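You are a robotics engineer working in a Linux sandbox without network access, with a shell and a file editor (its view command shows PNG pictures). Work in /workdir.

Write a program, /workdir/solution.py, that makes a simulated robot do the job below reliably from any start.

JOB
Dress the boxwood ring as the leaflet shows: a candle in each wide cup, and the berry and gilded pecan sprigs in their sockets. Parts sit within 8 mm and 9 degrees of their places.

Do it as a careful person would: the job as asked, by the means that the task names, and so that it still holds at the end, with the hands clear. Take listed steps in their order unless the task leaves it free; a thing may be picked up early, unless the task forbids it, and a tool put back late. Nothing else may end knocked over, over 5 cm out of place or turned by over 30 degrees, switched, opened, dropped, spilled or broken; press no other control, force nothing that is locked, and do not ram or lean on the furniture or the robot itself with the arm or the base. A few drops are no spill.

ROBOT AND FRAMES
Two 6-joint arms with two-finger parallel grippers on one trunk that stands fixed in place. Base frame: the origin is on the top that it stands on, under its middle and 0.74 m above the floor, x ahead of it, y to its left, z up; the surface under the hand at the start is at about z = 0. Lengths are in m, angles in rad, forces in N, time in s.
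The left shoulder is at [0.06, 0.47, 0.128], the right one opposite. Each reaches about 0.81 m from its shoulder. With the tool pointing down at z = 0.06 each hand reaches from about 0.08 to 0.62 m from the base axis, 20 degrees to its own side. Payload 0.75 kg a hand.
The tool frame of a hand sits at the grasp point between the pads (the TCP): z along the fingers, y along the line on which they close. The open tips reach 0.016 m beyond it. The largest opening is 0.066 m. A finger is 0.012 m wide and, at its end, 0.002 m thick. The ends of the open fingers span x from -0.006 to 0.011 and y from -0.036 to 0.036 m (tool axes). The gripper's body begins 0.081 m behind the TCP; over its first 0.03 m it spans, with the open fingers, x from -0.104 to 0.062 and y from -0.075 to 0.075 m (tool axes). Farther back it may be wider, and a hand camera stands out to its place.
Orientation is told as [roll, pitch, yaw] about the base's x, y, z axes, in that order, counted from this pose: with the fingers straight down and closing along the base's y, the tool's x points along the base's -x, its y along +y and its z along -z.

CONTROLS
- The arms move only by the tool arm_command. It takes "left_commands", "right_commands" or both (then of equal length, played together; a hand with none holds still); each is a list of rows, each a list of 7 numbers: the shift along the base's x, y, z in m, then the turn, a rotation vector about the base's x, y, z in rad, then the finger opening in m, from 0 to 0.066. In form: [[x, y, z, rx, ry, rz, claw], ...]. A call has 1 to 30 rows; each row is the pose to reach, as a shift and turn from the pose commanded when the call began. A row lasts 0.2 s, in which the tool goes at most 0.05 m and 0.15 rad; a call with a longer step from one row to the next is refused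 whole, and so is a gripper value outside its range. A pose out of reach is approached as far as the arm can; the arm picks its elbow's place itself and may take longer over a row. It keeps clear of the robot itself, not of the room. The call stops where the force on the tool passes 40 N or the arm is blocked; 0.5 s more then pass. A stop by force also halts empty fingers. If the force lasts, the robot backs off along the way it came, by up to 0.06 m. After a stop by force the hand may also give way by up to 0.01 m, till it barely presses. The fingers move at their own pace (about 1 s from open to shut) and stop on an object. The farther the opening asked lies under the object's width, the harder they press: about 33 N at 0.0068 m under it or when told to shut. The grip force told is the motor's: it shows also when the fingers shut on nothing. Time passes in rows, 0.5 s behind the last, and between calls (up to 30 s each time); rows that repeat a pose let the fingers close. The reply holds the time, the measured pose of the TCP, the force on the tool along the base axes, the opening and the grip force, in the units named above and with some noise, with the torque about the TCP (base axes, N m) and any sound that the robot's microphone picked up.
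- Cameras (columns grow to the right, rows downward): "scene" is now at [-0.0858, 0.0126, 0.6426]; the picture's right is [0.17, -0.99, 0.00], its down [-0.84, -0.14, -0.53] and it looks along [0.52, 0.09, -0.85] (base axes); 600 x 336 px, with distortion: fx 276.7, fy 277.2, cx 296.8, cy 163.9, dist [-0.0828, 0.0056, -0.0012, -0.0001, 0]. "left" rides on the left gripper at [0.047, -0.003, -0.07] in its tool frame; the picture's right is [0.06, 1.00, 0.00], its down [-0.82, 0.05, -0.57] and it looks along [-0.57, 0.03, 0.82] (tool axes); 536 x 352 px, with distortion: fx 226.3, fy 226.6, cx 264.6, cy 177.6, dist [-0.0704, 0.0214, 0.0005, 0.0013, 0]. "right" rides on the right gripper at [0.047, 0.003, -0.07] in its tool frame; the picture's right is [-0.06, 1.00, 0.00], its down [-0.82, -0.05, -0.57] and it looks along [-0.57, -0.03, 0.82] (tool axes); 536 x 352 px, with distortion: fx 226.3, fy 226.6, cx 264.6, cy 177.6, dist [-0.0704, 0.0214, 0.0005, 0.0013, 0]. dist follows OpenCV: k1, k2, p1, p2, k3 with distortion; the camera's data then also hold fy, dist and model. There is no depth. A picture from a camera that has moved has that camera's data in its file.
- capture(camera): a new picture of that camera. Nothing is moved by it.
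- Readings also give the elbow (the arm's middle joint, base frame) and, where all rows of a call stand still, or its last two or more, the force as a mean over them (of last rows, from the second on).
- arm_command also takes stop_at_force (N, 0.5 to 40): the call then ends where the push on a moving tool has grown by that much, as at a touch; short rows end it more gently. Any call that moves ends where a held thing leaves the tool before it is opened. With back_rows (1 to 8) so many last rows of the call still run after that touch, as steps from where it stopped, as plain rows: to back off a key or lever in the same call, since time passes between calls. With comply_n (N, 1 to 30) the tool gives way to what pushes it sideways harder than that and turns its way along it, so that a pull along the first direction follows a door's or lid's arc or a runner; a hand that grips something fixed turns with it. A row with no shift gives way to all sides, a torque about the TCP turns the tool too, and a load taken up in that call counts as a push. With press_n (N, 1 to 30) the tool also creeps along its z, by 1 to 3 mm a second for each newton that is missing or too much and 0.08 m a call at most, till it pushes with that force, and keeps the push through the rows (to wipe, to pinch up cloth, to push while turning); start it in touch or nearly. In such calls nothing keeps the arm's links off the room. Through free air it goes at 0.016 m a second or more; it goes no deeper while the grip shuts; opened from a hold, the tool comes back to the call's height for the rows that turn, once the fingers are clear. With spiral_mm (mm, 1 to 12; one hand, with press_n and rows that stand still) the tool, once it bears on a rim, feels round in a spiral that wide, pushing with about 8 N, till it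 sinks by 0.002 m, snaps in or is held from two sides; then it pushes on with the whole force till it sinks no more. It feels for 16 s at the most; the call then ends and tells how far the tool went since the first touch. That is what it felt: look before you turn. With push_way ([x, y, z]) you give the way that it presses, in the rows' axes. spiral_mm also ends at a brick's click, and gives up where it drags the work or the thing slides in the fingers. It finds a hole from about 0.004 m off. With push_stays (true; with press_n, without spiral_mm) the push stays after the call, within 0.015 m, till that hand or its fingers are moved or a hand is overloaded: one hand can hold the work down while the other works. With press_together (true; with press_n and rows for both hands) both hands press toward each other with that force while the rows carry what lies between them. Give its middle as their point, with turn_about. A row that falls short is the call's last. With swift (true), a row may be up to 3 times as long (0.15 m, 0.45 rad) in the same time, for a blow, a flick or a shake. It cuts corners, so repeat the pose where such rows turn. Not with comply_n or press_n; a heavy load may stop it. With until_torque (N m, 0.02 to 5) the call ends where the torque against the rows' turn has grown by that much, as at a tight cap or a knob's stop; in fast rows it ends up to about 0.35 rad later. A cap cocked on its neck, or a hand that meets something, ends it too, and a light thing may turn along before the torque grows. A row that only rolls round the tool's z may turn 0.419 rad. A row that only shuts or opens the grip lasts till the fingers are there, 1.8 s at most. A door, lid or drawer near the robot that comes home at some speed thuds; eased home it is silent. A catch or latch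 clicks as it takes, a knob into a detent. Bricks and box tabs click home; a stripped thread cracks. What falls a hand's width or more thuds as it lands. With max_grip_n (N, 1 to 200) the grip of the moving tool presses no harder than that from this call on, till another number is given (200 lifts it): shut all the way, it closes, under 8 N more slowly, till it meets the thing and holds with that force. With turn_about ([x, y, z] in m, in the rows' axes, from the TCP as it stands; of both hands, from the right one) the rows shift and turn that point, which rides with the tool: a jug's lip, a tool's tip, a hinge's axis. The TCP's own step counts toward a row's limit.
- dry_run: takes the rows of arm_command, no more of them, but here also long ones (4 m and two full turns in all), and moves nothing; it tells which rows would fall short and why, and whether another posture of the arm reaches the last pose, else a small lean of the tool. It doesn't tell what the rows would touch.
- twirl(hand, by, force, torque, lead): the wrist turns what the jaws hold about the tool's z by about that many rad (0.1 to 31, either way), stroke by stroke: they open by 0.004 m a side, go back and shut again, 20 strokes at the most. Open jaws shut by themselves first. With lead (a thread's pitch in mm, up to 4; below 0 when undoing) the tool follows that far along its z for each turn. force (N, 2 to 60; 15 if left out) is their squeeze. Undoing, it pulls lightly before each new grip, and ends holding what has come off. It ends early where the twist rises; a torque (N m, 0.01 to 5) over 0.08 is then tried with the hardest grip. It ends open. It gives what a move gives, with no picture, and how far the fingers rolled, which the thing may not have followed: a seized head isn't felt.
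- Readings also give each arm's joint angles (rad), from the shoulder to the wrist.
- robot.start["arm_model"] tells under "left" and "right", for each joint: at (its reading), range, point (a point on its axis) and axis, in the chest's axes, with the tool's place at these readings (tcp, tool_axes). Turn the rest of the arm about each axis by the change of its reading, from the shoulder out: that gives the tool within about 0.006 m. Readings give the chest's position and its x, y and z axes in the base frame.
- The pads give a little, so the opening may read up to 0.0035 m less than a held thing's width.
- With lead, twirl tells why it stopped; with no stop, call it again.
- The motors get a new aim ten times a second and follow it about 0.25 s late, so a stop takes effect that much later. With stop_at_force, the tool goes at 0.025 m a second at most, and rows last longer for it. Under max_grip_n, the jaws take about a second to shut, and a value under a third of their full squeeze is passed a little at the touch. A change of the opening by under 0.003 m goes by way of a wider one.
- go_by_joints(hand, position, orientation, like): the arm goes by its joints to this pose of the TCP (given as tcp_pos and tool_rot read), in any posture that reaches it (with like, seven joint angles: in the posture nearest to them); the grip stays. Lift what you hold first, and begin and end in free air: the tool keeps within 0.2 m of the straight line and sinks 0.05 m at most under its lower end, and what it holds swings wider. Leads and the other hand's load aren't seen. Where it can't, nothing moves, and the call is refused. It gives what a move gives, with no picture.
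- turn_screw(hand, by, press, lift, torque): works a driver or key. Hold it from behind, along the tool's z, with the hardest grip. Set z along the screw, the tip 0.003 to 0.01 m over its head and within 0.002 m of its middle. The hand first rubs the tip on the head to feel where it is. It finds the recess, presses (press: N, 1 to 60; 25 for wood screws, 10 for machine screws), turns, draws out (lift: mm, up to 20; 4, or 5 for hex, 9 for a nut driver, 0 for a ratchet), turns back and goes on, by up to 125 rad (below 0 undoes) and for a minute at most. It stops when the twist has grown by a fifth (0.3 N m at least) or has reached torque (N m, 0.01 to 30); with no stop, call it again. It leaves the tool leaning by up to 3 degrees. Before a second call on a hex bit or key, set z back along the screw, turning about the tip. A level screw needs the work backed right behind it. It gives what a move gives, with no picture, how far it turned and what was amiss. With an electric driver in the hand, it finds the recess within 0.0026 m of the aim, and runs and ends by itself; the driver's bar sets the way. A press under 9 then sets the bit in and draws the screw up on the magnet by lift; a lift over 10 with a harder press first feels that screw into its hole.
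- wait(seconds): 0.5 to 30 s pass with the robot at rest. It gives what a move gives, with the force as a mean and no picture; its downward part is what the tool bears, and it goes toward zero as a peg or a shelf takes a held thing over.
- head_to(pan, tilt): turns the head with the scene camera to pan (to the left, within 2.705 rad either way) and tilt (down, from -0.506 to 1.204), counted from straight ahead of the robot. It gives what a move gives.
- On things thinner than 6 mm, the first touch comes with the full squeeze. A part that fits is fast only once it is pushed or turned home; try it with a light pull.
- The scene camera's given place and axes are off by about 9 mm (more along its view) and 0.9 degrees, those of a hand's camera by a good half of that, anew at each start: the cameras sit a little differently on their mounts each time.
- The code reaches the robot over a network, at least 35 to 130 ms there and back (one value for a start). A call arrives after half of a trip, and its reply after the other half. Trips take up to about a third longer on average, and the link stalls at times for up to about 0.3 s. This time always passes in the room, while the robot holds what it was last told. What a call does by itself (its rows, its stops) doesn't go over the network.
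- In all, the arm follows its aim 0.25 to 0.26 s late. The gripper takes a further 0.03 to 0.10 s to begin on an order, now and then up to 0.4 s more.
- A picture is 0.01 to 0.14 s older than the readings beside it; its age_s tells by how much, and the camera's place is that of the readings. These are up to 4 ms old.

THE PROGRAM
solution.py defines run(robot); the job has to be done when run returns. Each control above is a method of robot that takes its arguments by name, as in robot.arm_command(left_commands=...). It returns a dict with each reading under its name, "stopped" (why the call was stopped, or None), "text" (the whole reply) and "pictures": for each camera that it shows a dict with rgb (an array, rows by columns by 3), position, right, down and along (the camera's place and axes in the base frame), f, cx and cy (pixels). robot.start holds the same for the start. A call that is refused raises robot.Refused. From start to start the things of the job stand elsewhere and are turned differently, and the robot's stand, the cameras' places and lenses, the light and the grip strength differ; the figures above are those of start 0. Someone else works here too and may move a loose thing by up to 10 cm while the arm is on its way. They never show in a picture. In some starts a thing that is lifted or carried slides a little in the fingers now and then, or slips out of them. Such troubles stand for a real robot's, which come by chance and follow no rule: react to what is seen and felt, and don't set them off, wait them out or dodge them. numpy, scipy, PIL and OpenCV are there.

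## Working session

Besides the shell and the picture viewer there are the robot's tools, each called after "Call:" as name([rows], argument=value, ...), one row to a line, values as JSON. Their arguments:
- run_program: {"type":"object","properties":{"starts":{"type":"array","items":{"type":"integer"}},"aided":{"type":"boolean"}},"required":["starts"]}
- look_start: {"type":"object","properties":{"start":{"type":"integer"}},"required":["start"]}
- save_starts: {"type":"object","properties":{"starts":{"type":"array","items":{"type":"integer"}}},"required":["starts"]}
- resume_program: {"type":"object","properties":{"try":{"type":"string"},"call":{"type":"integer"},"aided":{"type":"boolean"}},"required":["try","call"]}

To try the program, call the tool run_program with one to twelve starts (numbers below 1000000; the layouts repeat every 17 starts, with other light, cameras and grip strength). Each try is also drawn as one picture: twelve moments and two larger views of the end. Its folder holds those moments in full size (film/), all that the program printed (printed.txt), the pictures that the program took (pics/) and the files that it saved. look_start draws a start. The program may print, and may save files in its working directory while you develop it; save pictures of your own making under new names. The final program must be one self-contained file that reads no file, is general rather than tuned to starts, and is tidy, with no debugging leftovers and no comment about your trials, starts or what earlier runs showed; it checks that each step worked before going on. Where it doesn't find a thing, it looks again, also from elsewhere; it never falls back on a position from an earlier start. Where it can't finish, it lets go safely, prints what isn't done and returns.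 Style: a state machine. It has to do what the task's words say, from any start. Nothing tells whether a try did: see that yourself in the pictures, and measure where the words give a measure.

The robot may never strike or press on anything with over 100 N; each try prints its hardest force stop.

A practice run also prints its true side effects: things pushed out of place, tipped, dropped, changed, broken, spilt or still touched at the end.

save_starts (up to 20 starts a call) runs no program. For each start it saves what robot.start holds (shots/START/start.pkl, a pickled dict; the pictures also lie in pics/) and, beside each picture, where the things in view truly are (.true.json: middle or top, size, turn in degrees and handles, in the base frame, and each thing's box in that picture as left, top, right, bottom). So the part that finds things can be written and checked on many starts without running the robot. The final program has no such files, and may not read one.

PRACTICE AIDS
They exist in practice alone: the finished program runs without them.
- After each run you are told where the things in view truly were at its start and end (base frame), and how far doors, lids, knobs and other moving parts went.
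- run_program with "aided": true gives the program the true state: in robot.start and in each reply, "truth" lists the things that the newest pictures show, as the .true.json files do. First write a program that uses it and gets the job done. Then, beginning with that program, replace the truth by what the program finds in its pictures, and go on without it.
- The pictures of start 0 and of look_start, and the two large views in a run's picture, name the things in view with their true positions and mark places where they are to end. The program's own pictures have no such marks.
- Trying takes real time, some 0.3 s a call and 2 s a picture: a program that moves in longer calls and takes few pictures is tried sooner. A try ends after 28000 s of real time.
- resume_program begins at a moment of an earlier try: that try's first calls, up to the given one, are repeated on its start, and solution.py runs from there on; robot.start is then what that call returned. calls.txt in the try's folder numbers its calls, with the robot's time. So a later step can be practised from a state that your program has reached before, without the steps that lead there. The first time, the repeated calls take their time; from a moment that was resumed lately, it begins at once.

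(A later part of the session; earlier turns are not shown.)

```bash
cd /workdir/dev; ls; wc -l parts/*; cat parts/10_geometry.py parts/20_arm.py
```

```text
ba.pkl
ba0.py
ba1.py
ba2.py
base.py
data.py
events.py
exp1.py
exp2.py
fing.py
fr.py
fr2.py
fr3.py
geo.py
kin0.py
kin1.py
mk2.py
mkdata.py
parts
plot.py
probe.py
probe_an.py
replay.py
ring0.py
ring1.py
ring2.py
ring3.py
ringobs.pkl
ringpose.pkl
sheet.py
show.py
t1.py
t10.py
t11.py
t2.py
t3.py
t4.py
t5.py
t6.py
t7.py
t8.py
t9.py
views.pkl
wall.py
wrap.py
  152 parts/10_geometry.py
  221 parts/20_arm.py
  144 parts/30_ring.py
   55 parts/40_parts.py
  134 parts/45_seeing.py
   85 parts/47_survey.py
  142 parts/50_plan.py
  933 total
"""Dress the boxwood ring as its leaflet shows: berries, then pecans, then candles."""
import copy
import itertools

import cv2
import numpy as np
from scipy import ndimage
from scipy.spatial.transform import Rotation

# ---------------------------------------------------------------- geometry

UP, LEVEL = np.array([0.0, 0.0, 1.0]), np.eye(3)[:2]
FINGERS_DOWN = np.diag([-1.0, 1.0, -1.0])


def turn(vector):
    return cv2.Rodrigues(np.asarray(vector, float))[0]


def turn_vector(matrix):
    return Rotation.from_matrix(matrix).as_rotvec()


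def frame(position=(0, 0, 0), axes=np.eye(3)):
    pose = np.eye(4)
    pose[:3, :3], pose[:3, 3] = axes, position
    return pose


def nudge(six):
    """The pose of a shift and a rotation vector."""
    return frame(six[:3], turn(six[3:]))


def inverse(pose):
    return frame(-pose[:3, :3].T @ pose[:3, 3], pose[:3, :3].T)


def carry(pose, points):
    return np.asarray(points) @ pose[:3, :3].T + pose[:3, 3]


def length(vectors):
    return np.linalg.norm(vectors, axis=-1)


def unit(vectors):
    return vectors / np.maximum(length(vectors), 1e-12)[..., None]


def heading(angles):
    """Level unit vectors at these angles from the base's x."""
    angles = np.asarray(angles, float)
    return np.stack([np.cos(angles), np.sin(angles), np.zeros_like(angles)], -1)


def leaning(azimuth, lean):
    """Tool axes with the fingers swung from straight down toward an azimuth."""
    return turn(UP * azimuth) @ turn([0, -lean, 0]) @ FINGERS_DOWN


def robust_fit(residuals, size, rounds=8):
    """Gauss-Newton from zero with a unit prior; gives the solution and its covariance."""
    z = np.zeros(size)
    for step in range(rounds):
        r = residuals(z)
        jacobian = np.column_stack([(residuals(z + d) - r) / 1e-4 for d in np.eye(size) * 1e-4])
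        scale = max(2.0, 2.0 * np.median(np.abs(r)), 30.0 / 3 ** step)
        weighted = jacobian.T / (1 + (r / scale) ** 2)
        covariance = np.linalg.inv(np.eye(size) + weighted @ jacobian)
        change = covariance @ (z + weighted @ r)
        z = z - change
        if step > 2 and np.abs(change).max() < 2e-3:
            break
    return z, covariance


class View:
    """A picture with its lens and the pose from which it was taken."""

    def __init__(self, picture):
        self.rgb = np.asarray(picture["rgb"], np.float32)
        axes = np.column_stack([picture["right"], picture["down"], picture["along"]])
        self.pose = frame(picture["position"], Rotation.from_matrix(axes).as_matrix())
        self.focal = np.array([picture["f"], picture.get("fy", picture["f"])])
        self.centre = np.array([picture["cx"], picture["cy"]])
        self.lens = np.array(picture.get("dist", np.zeros(5)), float)

    def seen_from(self, pose):
        view = copy.copy(self)
        view.pose = pose
        return view

    @property
    def eye(self):
        return self.pose[:3, 3]

    def distort(self, xy):
        k1, k2, p1, p2, k3 = self.lens
        x, y = xy[..., 0], xy[..., 1]
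        r = np.minimum(x * x + y * y, 3.0)
        gain = 1 + r * (k1 + r * (k2 + r * k3))
        return np.stack([x * gain + 2 * p1 * x * y + p2 * (r + 2 * x * x),
                         y * gain + p1 * (r + 2 * y * y) + 2 * p2 * x * y], -1)

    def project(self, points):
        local = (np.asarray(points) - self.eye) @ self.pose[:3, :3]
        flat = np.clip(local[..., :2] / np.maximum(local[..., 2:], 1e-4), -8, 8)
        return self.distort(flat) * self.focal + self.centre

    def rays(self, pixels):
        seen = (np.asarray(pixels, float) - self.centre) / self.focal
        flat = seen
        for _ in range(12):
            flat = flat + seen - self.distort(flat)
        return unit(np.concatenate([flat, np.ones_like(flat[..., :1])], -1)) @ self.pose[:3, :3].T

    def on_level(self, pixels, height):
        rays = self.rays(pixels)
        return self.eye + rays * ((height - self.eye[2]) / np.minimum(rays[..., 2:], -1e-3))

    def shows(self, pixels, margin=2):
        size = np.array(self.rgb.shape[1::-1])
        return ((pixels >= margin) & (pixels <= size - 1 - margin)).all(-1)


def sample(image, pixels):
    """The image at sub-pixel places of any array shape."""
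    pixels = np.asarray(pixels, np.float32)
    flat = pixels.reshape(-1, 2)
    grid = np.concatenate([flat, np.zeros((-len(flat) % 512 or 512, 2), np.float32)]).reshape(-1, 512, 2)
    values = cv2.remap(image, grid, None, cv2.INTER_LINEAR, borderMode=cv2.BORDER_REPLICATE)
    return values.reshape((-1,) + image.shape[2:])[:len(flat)].reshape(pixels.shape[:-1] + image.shape[2:])


def outline_normals(view, points, tangents):
    """Pixels of outline points and the picture's normals to the outline there."""
    pixels = view.project(points)
    along = unit(view.project(points + tangents * 1e-4) - pixels)
    return pixels, np.stack([-along[..., 1], along[..., 0]], -1)


def steepest_rise(image, pixels, normals, reach):
    """Where the image rises most along each normal, and by how much per pixel."""
    steps = np.arange(-reach, reach + 0.01, 0.2)
    profile = sample(image, pixels[:, None] + normals[:, None] * steps[:, None])
    slope = ndimage.gaussian_filter1d(profile, 3.5, axis=1, order=1) / 0.2
    best = slope.argmax(1)
    inner = (best > 2) & (best < len(steps) - 3)
    return pixels + normals * steps[best][:, None], slope.max(1) * inner


# ---------------------------------------------------------------- the arms

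LINKS = np.array([(0, 0, 0), (0.05955, 0, 0.3), (0, 0, 0.2), (0, 0, 0.1), (0, 0, 0.1048), (0, 0, 0.095)])
JOINT_LOW = np.array([-3.0, -1.7, 0.3, -3.0, 0.16, -3.03])
JOINT_HIGH = np.array([3.0, 1.2, 3.0, 3.0, 2.17, 3.03])
OPEN = 0.066
PLAY = np.radians([0.05, 0.05, 0.08, 0.35, 0.2, 0.25])


class Setback(Exception):
    """A step did not work out as it should."""


class Belief:
    """A joint Gaussian estimate of the calibration and of where things stand."""

    def __init__(self):
        self.mean, self.cov, self.slots = np.zeros(0), np.zeros((0, 0)), {}

    def __getitem__(self, name):
        return self.mean[self.slots[name]]

    def assume(self, name, value, spread):
        """Sets a quantity anew, unrelated to all others."""
        if name not in self.slots:
            self.slots[name] = np.arange(len(spread)) + len(self.mean)
            self.mean = np.pad(self.mean, (0, len(spread)))
            self.cov = np.pad(self.cov, (0, len(spread)))
        self.fade(name, 0.0, spread)
        self.mean[self.slots[name]] = value

    def fade(self, name, keep, spread):
        slot = self.slots[name]
        self.mean[slot] *= keep
        self.cov[slot, :] *= keep
        self.cov[:, slot] *= keep
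        self.cov[slot, slot] += (1 - keep ** 2) * np.square(spread)

    def given(self, names, residuals):
        """The belief after a measurement, stated as residuals that depend on the named slots."""
        slot = np.concatenate([self.slots[name] for name in names])
        root = np.linalg.cholesky(self.cov[np.ix_(slot, slot)] + 1e-14 * np.eye(len(slot)))
        gain = np.linalg.solve(root, self.cov[slot]).T
        after = copy.copy(self)

        def trial(z):
            after.mean = self.mean + gain @ z
            return residuals(after)

        z, spread = robust_fit(trial, len(slot))
        after.mean = self.mean + gain @ z
        after.cov = self.cov - gain @ (np.eye(len(slot)) - spread) @ gain.T
        return after, float(length(z))

    def adopt(self, other):
        self.mean, self.cov = other.mean, other.cov


class Arm:
    """One arm: its kinematics, its calibration and moves that allow for its joints' friction."""

    def __init__(self, robot, side, belief):
        self.robot, self.side, self.belief = robot, side, belief
        self.sign = -1 if side == "left" else 1
        self.shoulder = np.add(robot.start["arm_model"][side]["point"][1], robot.start["chest position"])
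        self.axes = np.array([(0, 0, self.sign), (0, 1, 0), (0, 1, 0), (0, 0, self.sign), (0, 1, 0),
                              (0, 0, self.sign)], float)
        self.slots = [side + " zeros", side + " play", side + " mount"]
        belief.assume(self.slots[0], 0, np.radians([1.3, 1.0, 1.2, 2.5, 2.5, 2.5]))
        belief.assume(self.slots[1], 0, PLAY)
        belief.assume(self.slots[2], 0, [0.004] * 3 + [0.007] * 3)
        self.q = np.zeros(6)
        self.read(robot.start)
        self.mount = inverse(self.told) @ View(robot.start["pictures"][side]).pose
        self.aim = self.forward(self.q - np.mean(self.friction_band(self.q), 0))
        self.claw = OPEN
        self.lag = np.zeros((2, 6))

    def read(self, reply):
        angles = reply[self.side + "_tool_rot"]
        self.told = frame(reply[self.side + "_tcp_pos"],
                          Rotation.from_euler("xyz", angles).as_matrix() @ FINGERS_DOWN)
        self.width = reply[self.side + "_width"]
        self.force = np.array(reply[self.side + "_ft_force"])
        coarse, fine = np.delete(reply[self.side + "_joint angles"], 2), self.backward(self.told)
        q = fine if fine is not None and np.abs(fine - coarse).max() < 0.05 else coarse
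        self.belief.fade(self.slots[1], 0.97 * np.exp(-np.abs(q - self.q).sum() / 0.6), PLAY)
        self.q = q

    def chain(self, q):
        """The places of the six joints and the pose of the tool."""
        place, axes, places = self.shoulder, np.eye(3), []
        for axis, link, angle in zip(self.axes, LINKS, q):
            places.append(place)
            axes = axes @ turn(axis * angle)
            place = place + axes @ link
        return np.array(places), frame(place, axes)

    def forward(self, q):
        return self.chain(q)[1]

    def backward(self, pose):
        """Joint angles (elbow up) for a pose of the tool, or None beyond the reach."""
        wrist = pose[:3, 3] - pose[:3, 2] * LINKS[4:, 2].sum() - self.shoulder
        upper, fore, span = length(LINKS[1]), LINKS[2:4, 2].sum(), length(wrist)
        if not 0.02 < span < upper + fore:
            return None
        crank, swing = np.arctan2(LINKS[1, 0], LINKS[1, 2]), np.arctan2(wrist[1], wrist[0])
        lift = (np.arctan2(length(wrist[:2]), wrist[2]) - crank
                - np.arccos((upper ** 2 + span ** 2 - fore ** 2) / (2 * upper * span)))
        bend = np.pi + crank - np.arccos((upper ** 2 + fore ** 2 - span ** 2) / (2 * upper * fore))
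        m = (turn(UP * swing) @ turn([0, lift + bend, 0])).T @ pose[:3, :3]
        return np.array([swing * self.sign, lift, bend, np.arctan2(m[1, 2], m[0, 2]) * self.sign,
                         np.arccos(np.clip(m[2, 2], -1, 1)), np.arctan2(m[2, 1], -m[2, 0]) * self.sign])

    def error(self, belief=None):
        """True joint angles less the told ones."""
        belief = belief or self.belief
        return belief[self.slots[0]] + belief[self.slots[1]]

    def tool(self, belief=None):
        """The true pose of the tool."""
        return self.forward(self.q + self.error(belief))

    def camera_in_tool(self, belief=None):
        error = (belief or self.belief)[self.slots[2]]
        return frame(self.mount[:3, 3] + error[:3], turn(error[3:]) @ self.mount[:3, :3])

    def camera(self, belief=None):
        return self.tool(belief) @ self.camera_in_tool(belief)

    def look(self):
        return View(self.robot.capture(camera=self.side)["pictures"][self.side]).seen_from(self.camera())

    def joints_for(self, pose, spare=0.0):
        """Told joint angles at which the tool truly has this pose, or None."""
        q = self.backward(pose)
        if q is None:
            return None
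        q = q - self.error()
        return q if (q > JOINT_LOW + spare).all() and (q < JOINT_HIGH - spare).all() else None

    def friction_band(self, q):
        """How far each joint rests beyond its aim after a move up, and after a move down."""
        places, pose = self.chain(q)
        out = heading(q[0] * self.sign)
        shoulder, elbow = (places[3] - places[1]) @ out, (places[5] - places[2]) @ out
        wrist = (pose[:3, 3] - places[4]) @ out
        middle = np.array([0, 0.9 + 54 * shoulder, 31 * elbow, 0, 50 * wrist - 1.5, 0])
        half = np.array([4, 2.3 + 29 * abs(shoulder), 2 + 20 * abs(elbow), 2.3, 2, 3.3])
        return np.array([middle - half, middle + half]) * 1e-3

    def play_rows(self, aims, **options):
        """Sends poses as rows; tells whether they all ran."""
        for first in range(0, len(aims), 30):
            batch = aims[first:first + 30]
            rows = [[*(aim[:3, 3] - self.aim[:3, 3]).tolist(),
                     *turn_vector(aim[:3, :3] @ self.aim[:3, :3].T).tolist(), float(self.claw)] for aim in batch]
            reply = self.robot.arm_command(**{self.side + "_commands": rows}, **options)
            self.read(reply)
            self.aim = batch[-1]
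            if reply["stopped"]:
                self.aim = self.told
                return False
            if "out of reach" in reply["text"]:
                self.aim = self.forward(self.q - np.mean(self.friction_band(self.q), 0))
                return False
        return True

    def follow(self, path, stride=0.03, **options):
        """Goes through joint angles, each joint's aim led by its friction."""
        before = last = self.q
        aims, previous = [], self.aim
        for q in path:
            way = np.where(np.abs(q - last) > 0.001, np.sign(q - last), 0)
            start, end = self.forward(last), self.forward(q)
            count = max(length(end[:3, 3] - start[:3, 3]) / stride, np.abs(q - last).max() / (3.5 * stride))
            for share in np.linspace(0, 1, int(count) + 2)[1:]:
                between = last + (q - last) * share
                low, high = self.friction_band(between) + self.lag
                aim = self.forward(between - (low + high) / 2 - way * (low - high) / 2)
                shift, spin = aim[:3, 3] - previous[:3, 3], turn_vector(aim[:3, :3] @ previous[:3, :3].T)
                for part in np.linspace(0, 1, int(max(length(shift) / 0.045, length(spin) / 0.13)) + 2)[1:]:
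                    aims.append(frame(previous[:3, 3] + shift * part, turn(spin * part) @ previous[:3, :3]))
                previous = aim
            last = q
        if not self.play_rows(aims, **options):
            raise Setback(f"the {self.side} arm stopped on its way")
        return way, before

    def learn_lag(self, goal, way, before):
        for row, sense in enumerate((1, -1)):
            self.lag[row] += np.where(way == sense, np.clip(self.q - goal, -0.006, 0.006) * 0.25, 0)
        self.lag = np.clip(self.lag, -0.02, 0.02)

    def line_to(self, pose):
        """Joint angles along the straight way from the tool's pose to this one."""
        start = self.tool()
        shift, spin = pose[:3, 3] - start[:3, 3], turn_vector(pose[:3, :3] @ start[:3, :3].T)
        shares = np.linspace(0, 1, int(max(length(shift) / 0.02, length(spin) / 0.1)) + 2)[1:]
        path = [self.joints_for(frame(start[:3, 3] + shift * s, turn(spin * s) @ start[:3, :3])) for s in shares]
        if path[-1] is None:
            raise Setback(f"a pose is beyond the {self.side} arm's reach")
        return [q for q in path if q is not None]

    def glide(self, pose, stride=0.015, **options):
        return self.follow(self.line_to(pose), stride, **options)

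    def settle(self, pose, tolerance=0.001, point=(0, 0, 0), tries=6):
        """Brings a point of the tool to within the tolerance of where this pose has it."""
        for _ in range(tries):
            if length(carry(self.tool(), point) - carry(pose, point)) < tolerance:
                break
            path = self.line_to(pose)
            self.learn_lag(path[-1], *self.follow(path, 0.015))

    def grip(self, width, **options):
        self.claw = float(np.clip(width, 0, OPEN))
        self.play_rows([self.aim] * 2, **options)
```

```bash
cd /workdir/dev; cat parts/30_ring.py parts/40_parts.py parts/45_seeing.py
```

```text
# ---------------------------------------------------------------- seeing the fingers and the ring

FINGER_OUTLINE = np.array([(0.0153, 0.0152, -0.0145), (0.0091, 0.0016, 0.0167), (0.009, 0.0, 0.0168),
                           (-0.0006, -0.0002, 0.0162), (-0.0141, 0.0036, -0.0195)])
SEAT_CIRCLE, RIM_HEIGHT, SEAT_DEPTH = 0.085, 0.046, 0.02
RIM_OUTER = np.array([0.0158, 0.0087, 0.0087] * 3)
RIM_INNER = np.array([0.0115, 0.004, 0.004] * 3)


def finger_outline(width):
    """Points on both fingertips' outlines with their tangents, in the tool frame."""
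    counts = [14, 1, 6, 14]
    points = np.vstack([np.linspace(a, b, n + 2)[1:-1] for a, b, n in zip(FINGER_OUTLINE, FINGER_OUTLINE[1:], counts)])
    points, mirror = points + [0, width / 2, 0], np.array([1, -1, 1])
    tangents = unit(np.repeat(np.diff(FINGER_OUTLINE, axis=0), counts, 0))
    return np.vstack([points, points * mirror]), np.vstack([tangents, -tangents * mirror])


def measure_fingers(arm, view):
    """Finds how the hand's camera sits on its mount from the fingertips in its picture."""
    points, tangents = finger_outline(arm.width)
    grey = view.rgb.mean(2)
    grid = np.arange(-0.012, 0.0121, 0.0015)
    shifts = np.array(list(itertools.product(grid, grid, grid)))
    tips = points[:, 2] > 0
    pixels, normals = outline_normals(view.seen_from(arm.mount), points[tips] - shifts[:, None], tangents[tips])
    shade = np.log(grey + 20)
    contrast = np.clip(sample(shade, pixels + 2 * normals) - sample(shade, pixels - 2 * normals), -1, 0.8)
    pose = frame(shifts[(contrast.mean(1) - 100 * length(shifts) ** 2).argmax()]) @ arm.mount
    for reach in (5, 3):
        pixels, normals = outline_normals(view.seen_from(pose), points, tangents)
        edges, slope = steepest_rise(grey, pixels, normals, reach)
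        good = (slope > 12) & (sample(grey, edges - 3 * normals) < 85)
        if good[tips].mean() < 0.7:
            return False

        def residuals(belief):
            return ((view.seen_from(arm.camera_in_tool(belief)).project(points) - edges) * normals).sum(1)[good] / 0.6

        after, _ = arm.belief.given(arm.slots[2:], residuals)
        pose = arm.camera_in_tool(after)
    if np.percentile(np.abs(residuals(after)), 75) > 1.0:
        return False
    arm.belief.adopt(after)
    return True


def seats_of(ring):
    """The mouths of the nine seats, anticlockwise from a wide cup."""
    return np.array([ring[0], ring[1], RIM_HEIGHT]) + SEAT_CIRCLE * heading(ring[2] + np.arange(9) * np.radians(40))


def brass(rgb):
    """High on the brass rims, low on the foliage."""
    return np.clip(2 * rgb[..., 0] - rgb[..., 1], 0, 255)


class RimMap:
    """How much each spot on the level of the rims looks like a wide or a narrow seat."""
    CELL = 0.00125

    def __init__(self, view, centre, reach):
        self.count = int((reach + SEAT_CIRCLE + 0.03) / self.CELL)
        self.centre = np.array(centre[:2])
        x, y = np.mgrid[-self.count:self.count + 1, -self.count:self.count + 1] * self.CELL
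        pixels = view.project(np.stack([x + centre[0], y + centre[1], np.full_like(x, RIM_HEIGHT)], -1))
        grain = 0.7 * (np.indices(x.shape).sum(0) % 2)
        top = (np.sqrt(sample(brass(view.rgb), pixels) + 10) + grain).astype(np.float32)
        self.maps = []
        for outer, inner in zip(RIM_OUTER[:2], RIM_INNER[:2]):
            half = int((outer + 0.004) / self.CELL)
            radius = length(np.moveaxis(np.mgrid[-half:half + 1, -half:half + 1], 0, -1))
            pattern = np.clip(outer / self.CELL - radius + 0.5, 0, 1) * np.clip(radius - inner / self.CELL + 0.5, 0, 1)
            match = cv2.matchTemplate(top, pattern.astype(np.float32), cv2.TM_CCOEFF_NORMED)
            self.maps.append(np.pad(match, half) * view.shows(pixels))

    def cells(self, points):
        return np.round((points[..., :2] - self.centre) / self.CELL).astype(int) + self.count

    def best_ring(self, yaws, reach, slack):
        """The ring's place and turn at which most seats have a match within the slack."""
        size, span = 2 * int(slack / self.CELL) + 1, int(reach / self.CELL)
        near = [cv2.GaussianBlur(cv2.dilate(np.clip(m - 0.4, 0, 1), np.ones((size, size))), (0, 0), size / 5)
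                for m in self.maps]
        best = (-1, None)
        for yaw in yaws:
            votes = sum(near[min(seat % 3, 1)][i - span:i + span + 1, j - span:j + span + 1]
                        for seat, (i, j) in enumerate(self.cells(seats_of([*self.centre, yaw]))))
            if votes.max() > best[0]:
                cell = np.array(np.unravel_index(votes.argmax(), votes.shape)) - span
                best = (votes.max(), np.array([*(self.centre + cell * self.CELL), yaw]))
        return best[1]

    def mouths(self, ring, seats, slack):
        """The well matched mouths near the given seats of a ring."""
        found, span = {}, int(slack / self.CELL)
        for seat in seats:
            cell = self.cells(seats_of(ring)[seat])
            patch = self.maps[min(seat % 3, 1)][cell[0] - span:cell[0] + span + 1, cell[1] - span:cell[1] + span + 1]
            if patch.size and patch.max() > 0.58:
                cell = cell + np.unravel_index(patch.argmax(), patch.shape) - span - self.count
                found[seat] = np.array([*(self.centre + cell * self.CELL), RIM_HEIGHT])
        return found


def rim_edges(view, mouths):
    """Pixels on the outer edges of these rims, and the seat of each."""
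    spokes = heading(np.linspace(0, 2 * np.pi, 24, endpoint=False))
    image, pixels, owners = brass(view.rgb), [], []
    for seat, mouth in mouths.items():
        guess, normals = outline_normals(view, mouth + spokes * RIM_OUTER[seat], np.cross(spokes, UP))
        reach = 1.2 + 0.002 * view.focal[0] / length(mouth - view.eye)
        edges, slope = steepest_rise(image, guess, normals, reach)
        good = (slope > max(8, 0.3 * np.median(slope))) & view.shows(edges, 3)
        if good.sum() >= 12:
            pixels += list(edges[good])
            owners += [seat] * good.sum()
    return np.array(pixels), np.array(owners, int)


def measure_ring(eye, view, mouths, least):
    """Refines the belief with the rims that a camera shows; tells which seats agreed."""
    pixels, owners = rim_edges(view, mouths)
    if len(set(owners)) < least:
        return []
    rays = view.seen_from(frame()).rays(pixels)

    def residuals(belief):
        camera = eye.camera(belief)
        ways = rays @ camera[:3, :3].T
        depth = (RIM_HEIGHT - camera[2, 3]) / ways[:, 2]
        spots = camera[:3, 3] + ways * depth[:, None] - seats_of(belief["ring"])[owners]
        error = (length(spots) - RIM_OUTER[owners]) / depth * view.focal[0]
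        return (error - np.clip(np.median(error), -0.4, 0.4)) / 0.5

    after, surprise = eye.belief.given(eye.slots + ["ring"], residuals)
    error = np.abs(residuals(after))
    agreed = [seat for seat in set(owners.tolist()) if np.median(error[owners == seat]) < 1.3]
    if len(agreed) < least or surprise > 7:
        return []
    eye.belief.adopt(after)
    return agreed


# ---------------------------------------------------------------- the parts

BERRY, PECAN, CANDLE = "berry sprig", "gilded pecan sprig", "candle"
ORDER, KIND_AT = (BERRY, PECAN, CANDLE), (CANDLE, BERRY, PECAN) * 3
STOCK, HELD, SEATED, LOOSE = "in its block", "in the hand", "in the ring", "loose"
BLOCK_TOP, BLOCK_FLOOR, RING_TOP = 0.026, 0.008, 0.026
LEAFLET_HALF, LEAFLET_TOP = 0.21, 0.265
GRIP_HEIGHT = {BERRY: 0.057, PECAN: 0.057, CANDLE: 0.07}
GIRTH = {BERRY: 0.042, PECAN: 0.042, CANDLE: 0.021}
PAD = np.array([0.003, 0.0, 0.005])


class Part:
    """A sprig or a candle: its lower end and the direction from there to its top."""

    def __init__(self, kind, foot, place, axis=UP):
        self.kind, self.foot, self.axis, self.place = kind, np.array(foot, float), np.array(axis, float), place

    def at(self, height):
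        return self.foot + self.axis * height

    @property
    def grip_point(self):
        return self.at(GRIP_HEIGHT[self.kind])

    def carried(self, pose):
        return Part(self.kind, carry(pose, self.foot), HELD, pose[:3, :3] @ self.axis)

    def distance(self, points):
        low, high = (0.005, 0.088) if self.kind == CANDLE else (0.045, 0.06)
        return to_segments(points, self.at(low)[None], self.at(high)[None])[:, 0] - GIRTH[self.kind] / 2


def hold_of(kind, lean):
    """A part in the tool's frame, as it is held by fingers that lean by this much against its axis."""
    axis = leaning(0, lean)[2]
    return Part(kind, PAD - axis * GRIP_HEIGHT[kind], HELD, axis)


def tool_for(hold, part, azimuth):
    """The pose of the tool, pointing toward an azimuth, at which the held part stands as this one does."""
    axes = leaning(azimuth, np.arctan2(-hold.axis[0], -hold.axis[2]))
    pivot = np.cross(axes @ hold.axis, part.axis)
    axes = turn(unit(pivot) * np.arctan2(length(pivot), axes @ hold.axis @ part.axis)) @ axes
    return frame(part.foot - axes @ hold.foot, axes)


def above(pose, height):
    return frame(UP * height) @ pose


def behind(pose, distance):
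    return pose @ frame(-UP * distance)


# ---------------------------------------------------------------- seeing the parts

PROFILE = {BERRY: [(0.052, 0.0146), (0.06, 0.0176), (0.0705, 0.009)],
           PECAN: [(0.036, 0.0096), (0.0495, 0.0174), (0.062, 0.0194), (0.073, 0.013)],
           CANDLE: [(0.0, 0.0085), (0.003, 0.0105), (0.084, 0.0104), (0.094, 0.0037)]}
STEM = [(0.0, 0.0012), (0.0038, 0.0032), (0.018, 0.0032)]
WICK = [(0.094, 0.0007), (0.1015, 0.0007)]


def ramp(values, low, high):
    return np.clip((values - low) / (high - low), 0, 1)


def paleness(rgb):
    """How much whiter than the table each bright pixel is."""
    red, _, blue = np.moveaxis(cv2.GaussianBlur(rgb, (0, 0), 0.6) + 6, 2, 0)
    wood = (red > 1.25 * blue) & (red > 70)
    if not wood.any():
        return np.zeros_like(red)
    return np.log(blue / red / np.median((blue / red)[wood])) * ramp(red / np.median(red[wood]), 0.45, 0.6)


def colour_of(rgb, kind):
    """How much each pixel has the red of the berries, the gold of the pecans or the ivory of the candles."""
    red, green, blue = np.moveaxis(cv2.GaussianBlur(rgb, (0, 0), 0.6) + 6, 2, 0)
    if kind == BERRY:
        return ramp(green / red, 0.55, 0.4) * ramp(red, 25, 50)
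    if kind == PECAN:
        return ramp(blue / green, 0.55, 0.4) * ramp(red / green, 1.0, 1.15) * ramp(green / red, 0.4, 0.5)
    return ramp(paleness(rgb), 0.04, 0.18)


def shades(rgb):
    """Brightness and two hues, on a scale where a step is the same in light and in shadow."""
    return np.log(rgb + 25) @ np.float32([(0.5, 2, 0.7), (0.5, -2, 0.7), (0.5, 0, -1.4)])


def edge_field(shade):
    """Each pixel's edge direction as a doubled-angle vector, of length near 1 on a clear edge."""
    across, down = (ndimage.gaussian_filter(shade, (0.8, 0.8, 0), order=order) for order in ((0, 1, 0), (1, 0, 0)))
    energy = (across ** 2 + down ** 2).sum(2)
    field = np.dstack([(across ** 2 - down ** 2).sum(2), 2 * (across * down).sum(2)])
    return field / (0.7 * energy + 0.7 * cv2.GaussianBlur(energy, (0, 0), 2.0) + 0.0005)[..., None]


def silhouette(view, part, profile, count):
    """Points round the outline of a turned shape: heights, offsets from the axis and picture normals."""
    side = unit(np.cross(part.axis, view.eye - part.foot))
    spokes = heading(np.linspace(0, 2 * np.pi, 24, endpoint=False))[:, :2] @ [side, np.cross(part.axis, side)]
    mesh = np.array([(height, *spoke * radius) for height, radius in profile for spoke in spokes])
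    pixels = view.project(part.at(mesh[:, :1]) + mesh[:, 1:])
    hull = cv2.convexHull(pixels.astype(np.float32), returnPoints=False).ravel()
    hull = np.append(hull, hull[0])
    steps = np.diff(pixels[hull], axis=0)
    run = np.append(0, np.cumsum(length(steps) + 1e-9))
    spots = (np.arange(count) + 0.5) / count * run[-1]
    points = np.column_stack([np.interp(spots, run, column) for column in mesh[hull].T])
    along = unit(steps)[np.searchsorted(run, spots) - 1]
    return points[:, :1], points[:, 1:], np.column_stack([along[:, 1], -along[:, 0]])


class Matcher:
    """Fits parts of one kind to a picture, by their outline and by the colour of a sprig's head."""

    def __init__(self, view, kind):
        self.view, self.kind, self.colour = view, kind, colour_of(view.rgb, kind)
        self.shade = shades(view.rgb)
        self.edges = edge_field(self.shade)

    def outline(self, part, feet, axes, profile, count):
        heights, offsets, normals = silhouette(self.view, part, profile, count)
        pixels = self.view.project(feet[:, None] + axes[:, None] * heights + offsets)
        doubled = np.column_stack([normals[:, 0] ** 2 - normals[:, 1] ** 2, 2 * normals.prod(1)])
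        weights = np.where(heights[:, 0] < profile[0][0] + 0.004, 2.5, 1.0)
        return ((sample(self.edges, pixels) * doubled).sum(2) * self.view.shows(pixels)) @ weights / weights.sum()

    def unevenness(self, feet, axes, heights):
        shade = sample(self.shade, self.view.project(feet[:, None] + axes[:, None] * heights[:, None]))
        return ramp(length(np.diff(shade, axis=1)).max(1), 0.2, 0.6)

    def head(self, part, feet, axes):
        heights, offsets, _ = silhouette(self.view, part, PROFILE[self.kind], 28)
        pixels = self.view.project(feet[:, None] + axes[:, None] * heights + offsets)
        middle = pixels.mean(1, keepdims=True)
        return sum(weight * sample(self.colour, middle + (pixels - middle) * scale).mean(1) for scale, weight in
                   ((0.35, 0.2), (0.7, 0.4), (0.9, 0.4), (1.1, -0.4), (1.3, -0.4))) * self.view.shows(middle[:, 0])

    def scores(self, part, feet, axes):
        """How well poses near the part's match in its lower and in its upper portion."""
        sunk = {STOCK: BLOCK_TOP - BLOCK_FLOOR, SEATED: SEAT_DEPTH}.get(part.place)
        if self.kind == CANDLE:
            if sunk:
                body = self.outline(part, feet, axes, [(sunk, GIRTH[CANDLE] / 2)] + PROFILE[CANDLE][2:], 90)
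            else:
                body = (self.outline(part, feet, axes, PROFILE[CANDLE], 90)
                        - 0.2 * self.unevenness(feet, axes, np.linspace(0.002, 0.03, 8)))
            return np.array([body, body + 0.15 * self.outline(part, feet, axes, WICK, 12)])
        head = self.head(part, feet, axes)
        if sunk:
            return np.array([head, head])
        return np.array([self.outline(part, feet, axes, STEM, 40)
                         - 0.2 * self.unevenness(feet, axes, np.linspace(0.002, 0.014, 5)), head])

    def fit(self, part, moves):
        """The part at its best match, and both scores. Each move is a likely shift of its foot and axis."""
        dice, best, found = np.random.default_rng(0), np.zeros(len(moves)), part
        size = (250 * len(moves), len(moves))
        steps = dice.normal(size=size) * 1.5
        for _ in range(8):
            trials = np.vstack([best, best + steps])
            feet, axes = np.hsplit(trials @ np.array(moves) + [*part.foot, *part.axis], 2)
            scores = self.scores(found, feet, unit(axes))
            pick = (scores.mean(0) - 0.006 * length(trials) ** 2).argmax()
            best, found = trials[pick], Part(part.kind, feet[pick], part.place, unit(axes[pick]))
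            steps = dice.normal(size=size) * (dice.random(size) < 0.45) * 10 ** dice.uniform(-1.3, 0.4, (size[0], 1))
        return found, scores[:, pick]

    def blobs(self, height):
        """Spots at this height where a patch of the kind's colour stands out."""
        size = 0.4 * GIRTH[self.kind] * self.view.focal[0] / self.view.eye[2]
        patch = cv2.GaussianBlur(self.colour, (0, 0), 0.7 * size) - cv2.GaussianBlur(self.colour, (0, 0), 2 * size)
        peaks = (patch == ndimage.maximum_filter(patch, int(2 * size) | 1)) & (patch > 0.17)
        return self.view.on_level(np.argwhere(peaks)[:, ::-1], height)


def shifts(directions, spread):
    return [(*way * spread, 0, 0, 0) for way in directions]


def swings(directions, spread, height):
    """Tilts of a part about the point at this height on it."""
    return [(*-way * spread * height, *way * spread) for way in directions]
```

```bash
cd /workdir/dev; cat parts/47_survey.py parts/50_plan.py
```

```text
# ---------------------------------------------------------------- the view from the head

class Head:
    """The scene camera and its calibration."""

    def __init__(self, robot, belief):
        self.robot, self.belief, self.slots, self.told = robot, belief, ["scene mount"], frame()
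        belief.assume(self.slots[0], 0, [0.007, 0.007, 0.012] + [0.012] * 3)

    def camera(self, belief=None):
        return self.told @ nudge((belief or self.belief)[self.slots[0]])

    def look(self):
        view = View(self.robot.capture(camera="scene")["pictures"]["scene"])
        self.told = view.pose
        return view.seen_from(self.camera())


def level_grid(xs, ys, height):
    return np.stack(np.broadcast_arrays(xs[:, None], ys, height), -1)


def find_leaflet(view):
    """The middle and the turn of the leaflet's lower front edge, or None."""
    white = ramp(paleness(view.rgb), 0.2, 0.35)
    middles = level_grid(np.arange(0.25, 0.63, 0.005), np.arange(-0.24, 0.25, 0.02), 0.0).reshape(-1, 3)
    best = (0.35, None)
    for yaw in np.arange(-0.45, 0.46, 0.03):
        edge = middles[:, None] + np.linspace(-1, 1, 15)[:, None] * heading(yaw + np.pi / 2) * LEAFLET_HALF
        rise = sum(sense * sample(white, view.project(edge + sense * 0.008 * heading(yaw))) for sense in (1, -1))
        rise = rise.mean(1)
        if rise.max() > best[0]:
            best = (rise.max(), frame(middles[rise.argmax()], turn(UP * yaw)))
    return best[1]


def find_ring(view, seated, yaw):
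    """The ring's place, by its foliage, and its turn near a given one, by its seats and their parts; or None."""
    red, green, blue = np.moveaxis(cv2.GaussianBlur(view.rgb, (0, 0), 0.8) + 6, 2, 0)
    dark = ramp(red / np.median(red), 0.7, 0.45) * ramp(green / blue, 1.0, 1.12)
    colours = {kind: colour_of(view.rgb, kind) for kind in (BERRY, PECAN, CANDLE)}
    cell = 0.002
    grid = level_grid(np.arange(-0.1, 0.62, cell), np.arange(-0.36, 0.36, cell), 0.015)
    radius = cell * length(np.moveaxis(np.mgrid[-70:71, -70:71], 0, -1))
    band = np.abs(radius - SEAT_CIRCLE) < 0.036
    rest = ~band & (radius < 0.14)
    foliage = sample(np.max([dark, colours[BERRY], colours[PECAN]], 0), view.project(grid))
    match = cv2.filter2D(foliage, -1, band / band.sum() - rest / rest.sum())
    if match.max() < 0.5:
        return None
    centre = grid.reshape(-1, 3)[match.argmax(), :2]
    spokes = heading(np.linspace(0, 2 * np.pi, 12, endpoint=False))

    def votes(ring):
        total = 0
        for seat, mouth in enumerate(seats_of(ring)):
            kind, rise, reach = (KIND_AT[seat], 0.04, 0.01) if seat in seated else (PECAN, -0.003, RIM_OUTER[seat])
            total += reach * sample(colours[kind], view.project(mouth + UP * rise + 0.85 * reach * spokes)).sum()
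        return total

    return max((np.array([*centre, yaw + change]) for change in np.radians(np.arange(-60, 60))), key=votes)


def block_around(view, foot):
    """The share of a foot's near surroundings that is of the blocks' wood, which is redder than the table."""
    red, green, blue = np.moveaxis(cv2.GaussianBlur(view.rgb, (0, 0), 0.8) + 6, 2, 0)
    hue = red / green / np.median((red / green)[red > 1.25 * blue])
    wood = ramp(hue, 1.02, 1.05) * ramp(hue, 1.4, 1.3) * ramp(blue / green, 0.45, 0.55)
    toward = np.arctan2(*(view.eye - foot)[1::-1])
    return sample(wood, view.project([*foot[:2], BLOCK_TOP] + 0.019 * heading(toward + np.linspace(-1.5, 1.5, 12)))).mean()


def find_standing(view, kind):
    """The parts of a kind that stand in a block, the clearest first."""
    matcher = Matcher(view, kind)
    guesses = [Part(kind, spot - UP * GRIP_HEIGHT[kind], STOCK) for spot in matcher.blobs(BLOCK_FLOOR + GRIP_HEIGHT[kind])
               if -0.05 < spot[0] < 0.62 and abs(spot[1]) < SIDE_LIMIT]
    found = []
    for part, scores in sorted((matcher.fit(part, shifts(LEVEL, 0.006)) for part in guesses), key=lambda fit: -fit[1][0]):
        if (scores[0] > 0.45 and block_around(view, part.foot) > 0.55
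                and all(length(part.foot - other.foot) > 0.04 for other in found)):
            found.append(part)
    return found


# ---------------------------------------------------------------- keeping clear

SIDE_LIMIT, BACK_LIMIT = 0.59, 0.68
STAND_OFF, LIFT = 0.09, 0.035
BODY_POINTS = np.array(list(itertools.product((-0.03, 0.02, 0.062), np.linspace(-0.075, 0.075, 7), (-0.081,)))
                       + list(itertools.product((-0.03, 0.05), (-0.075, 0, 0.075), (-0.125,)))
                       + list(itertools.product((-0.07, -0.106), (-0.03, 0.03), (-0.081, -0.14)))
                       + [(0.047, 0, -0.064), (0.06, 0, -0.072), (0.07, 0, -0.095)])
FINGER_POINTS = np.array([(0.003 + side * wide, thick * outer, z) for side in (-1, 1) for outer in (0, 1)
                          for wide, thick, z in [(0.006, 0.002, 0.016), (0.009, 0.009, 0.0), (0.013, 0.015, -0.015),
                                                 (0.019, 0.025, -0.035), (0.025, 0.038, -0.06)]])


def hand_points(width):
    fingers = FINGER_POINTS + [0, width / 2, 0]
    return np.vstack([fingers, fingers * [1, -1, 1], BODY_POINTS])


def to_segments(points, starts, ends):
    """Distances, points by segments."""
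    span = ends - starts
    offset = points[:, None] - starts
    share = np.clip((offset * span).sum(2) / (span * span).sum(1), 0, 1)
    return length(offset - share[..., None] * span)


def to_drum(points, centre, radius, height):
    side, top = length(points[:, :2] - centre[:2]) - radius, points[:, 2] - height
    return np.hypot(np.maximum(side, 0), np.maximum(top, 0)) + np.minimum(np.maximum(side, top), 0)


class Room:
    """What stands on the table, and ways for an arm that keep clear of it."""

    def __init__(self, belief, arms):
        self.belief, self.arms = belief, arms
        self.parts, self.block_spots = [], []
        self.leaflet = None

    def to_fixtures(self, points):
        gaps = [SIDE_LIMIT - points[:, 1], np.maximum(SIDE_LIMIT + points[:, 1], points[:, 2] - 0.3),
                BACK_LIMIT - points[:, 0], to_drum(points, np.zeros(2), 0.055, 0.06),
                to_segments(points, np.zeros((1, 3)), np.array([[-0.1, 0, 0.64]]))[:, 0] - 0.03]
        if self.leaflet is not None:
            x, y, z = carry(inverse(self.leaflet), points).T
            gaps.append(np.max([0.93 * (0.35 * z - x) - 0.005, np.abs(y) - LEAFLET_HALF - 0.02, z - LEAFLET_TOP], 0))
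        return np.min(gaps, 0)

    def to_things(self, points, ignore=None):
        gaps = [points[:, 2] + 0.006] + [to_drum(points, spot, 0.045, BLOCK_TOP - 0.004) for spot in self.block_spots]
        gaps += [part.distance(points) for part in self.parts if part is not ignore]
        if "ring" in self.belief.slots:
            ring = self.belief["ring"]
            band = np.abs(length(points[:, :2] - ring[:2]) - SEAT_CIRCLE) - 0.03
            gaps.append(np.maximum(band, points[:, 2] - RING_TOP + 0.004))
            gaps += [to_drum(points, seat, radius, RIM_HEIGHT) for seat, radius in zip(seats_of(ring), RIM_OUTER)]
        return np.min(gaps, 0)

    def to_robot(self, arm, q, width, places, hand):
        """The gap of a hand to its own arm, to the zone kept free round that arm's base, and to the other arm."""
        tips = np.array(list(itertools.product((-0.018, 0.018), np.linspace(-1, 1, 5) * (width / 2 + 0.027), (0.016,))))
        other = next(each for each in self.arms if each is not arm)
        joints, tool = other.chain(other.q)
        return min(to_drum(hand, arm.shoulder, 0.07, 0.165).min(), to_drum(hand, arm.shoulder, 0.115, 0.025).min(),
                   to_drum(carry(arm.forward(q), tips), arm.shoulder, 0.099, 0.09).min(),
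                   to_segments(hand, places[1:2], places[2:3]).min() - 0.045,
                   to_segments(hand, places[2:3], places[3:4]).min() - 0.035,
                   (to_segments(hand, joints[[2, 4]], np.array([joints[4], tool[:3, 3]])) - [0.08, 0.13]).min())

    def clearance(self, arm, q, width, ignore=None, hold=None):
        """The least gap between the arm, its hand or the part that it holds and anything else."""
        true = q + arm.error()
        places, tool = arm.chain(true)
        hand = carry(tool, hand_points(width))
        forearm = np.vstack([np.linspace(places[2], places[4], 5), places[4] + 0.06 * tool[:3, 2]])
        upper = frame(arm.shoulder, turn(arm.axes[0] * true[0]) @ turn(arm.axes[1] * true[1]))
        elbow = carry(upper, list(itertools.product((-0.02, 0.08), (-0.055, 0.055), (0.305,))))
        gaps = [self.to_fixtures(hand).min() - 0.008, self.to_fixtures(forearm).min() - 0.035,
                self.to_fixtures(elbow).min() - 0.006, self.to_things(hand, ignore).min(),
                self.to_robot(arm, q, width, places, hand)]
        if hold is not None:
            load = hold.carried(tool).at(np.array([[0.0], [0.03]]))
            gaps += [self.to_things(load).min() - 0.011, self.to_fixtures(load).min() - 0.02,
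                     to_drum(load, arm.shoulder, 0.085, 0.165).min()]
        return min(gaps)

    def gap_at(self, arm, poses, width, ignore=None):
        """The least clearance over these poses of the tool; below zero where one is out of reach."""
        joints = [arm.joints_for(pose, spare=0.06) for pose in poses]
        if any(q is None for q in joints) or np.abs(np.diff(joints, axis=0)).max(initial=0) > 1.2:
            return -1.0
        return min(self.clearance(arm, q, width, ignore) for q in joints)

    def best_azimuth(self, arm, hold, part, width):
        """The merit and the azimuth of the best way to hold a part where it is; the merit is below zero if none is free."""
        outward = np.arctan2(*(part.foot - arm.shoulder)[1::-1])
        lying = part.axis[2] < 0.8
        choices = [(-1.0, outward)]
        for change in [np.arctan2(*part.axis[1::-1]) - outward] if lying else np.radians(np.arange(-168, 169, 8)):
            pose = tool_for(hold, part, outward + change)
            poses = [behind(pose, STAND_OFF), behind(pose, STAND_OFF / 2), behind(pose, 0.02), pose, above(pose, LIFT)]
            gap = self.gap_at(arm, poses, width, part)
            if gap > 0.001:
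                sight = np.linspace(carry(above(pose, 0.025), arm.mount[:3, 3]), part.at(0.02), 8)
                seen = min([other.distance(sight).min() for other in self.parts if other is not part] + [0.015])
                choices.append((0.03 + min(gap, 0.016) + 0.5 * seen - 0.0015 * min(change ** 2, 9), outward + change))
        return max(choices)

    def route(self, arm, goal, hold=None):
        """Joint angles that lead to the goal through free air."""
        def gap(q):
            return self.clearance(arm, q, max(arm.width, arm.claw), hold=hold)

        ends = [(arm.forward(q)[:3, 3], gap(q)) for q in (arm.q, goal)]

        def free(a, b, margin):
            for q in np.linspace(a, b, int(np.abs((b - a) * [3, 3, 2, 1, 1, 0.7]).max() / 0.08) + 3)[1:]:
                spot = arm.forward(q)[:3, 3]
                if gap(q) < min(margin, *(room - 0.003 + 7 * margin * length(spot - end) for end, room in ends)):
                    return False
            return True

        def exits(q, margin):
            poses = [above(behind(arm.forward(q + arm.error()), back), rise) for rise, back in
                     ((0.05, 0), (0, 0.06), (0.03, 0.03), (0.1, 0), (0, 0.12), (-0.06, 0.15))]
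            return [[]] + [[out] for out in map(arm.joints_for, poses) if out is not None and free(q, out, margin)]

        hubs = [arm.joints_for(frame(arm.shoulder + out * heading(swing) + UP * 0.11, leaning(swing, 0.2)))
                for swing in np.array([arm.q[0], (arm.q[0] + goal[0]) / 2, goal[0], 0.2, 0.7]) * arm.sign
                for out in (0.34, 0.42)]
        hubs = [[]] + [[np.append(q[:5], (arm.q[5] + goal[5]) / 2)] for q in hubs if q is not None]
        for margin in (0.02, 0.01, 0.004):
            if free(arm.q, goal, margin):
                return [goal]
            ways = [[arm.q, *first, *hub, *last, goal] for first, hub, last in
                    itertools.product(exits(arm.q, margin), hubs, exits(goal, margin))]
            for way in sorted(ways, key=lambda way: length(np.diff(way, axis=0)).sum())[:200]:
                if all(free(a, b, margin) for a, b in zip(way, way[1:])):
                    return way[1:]
        raise Setback(f"no free way for the {arm.side} arm")
```

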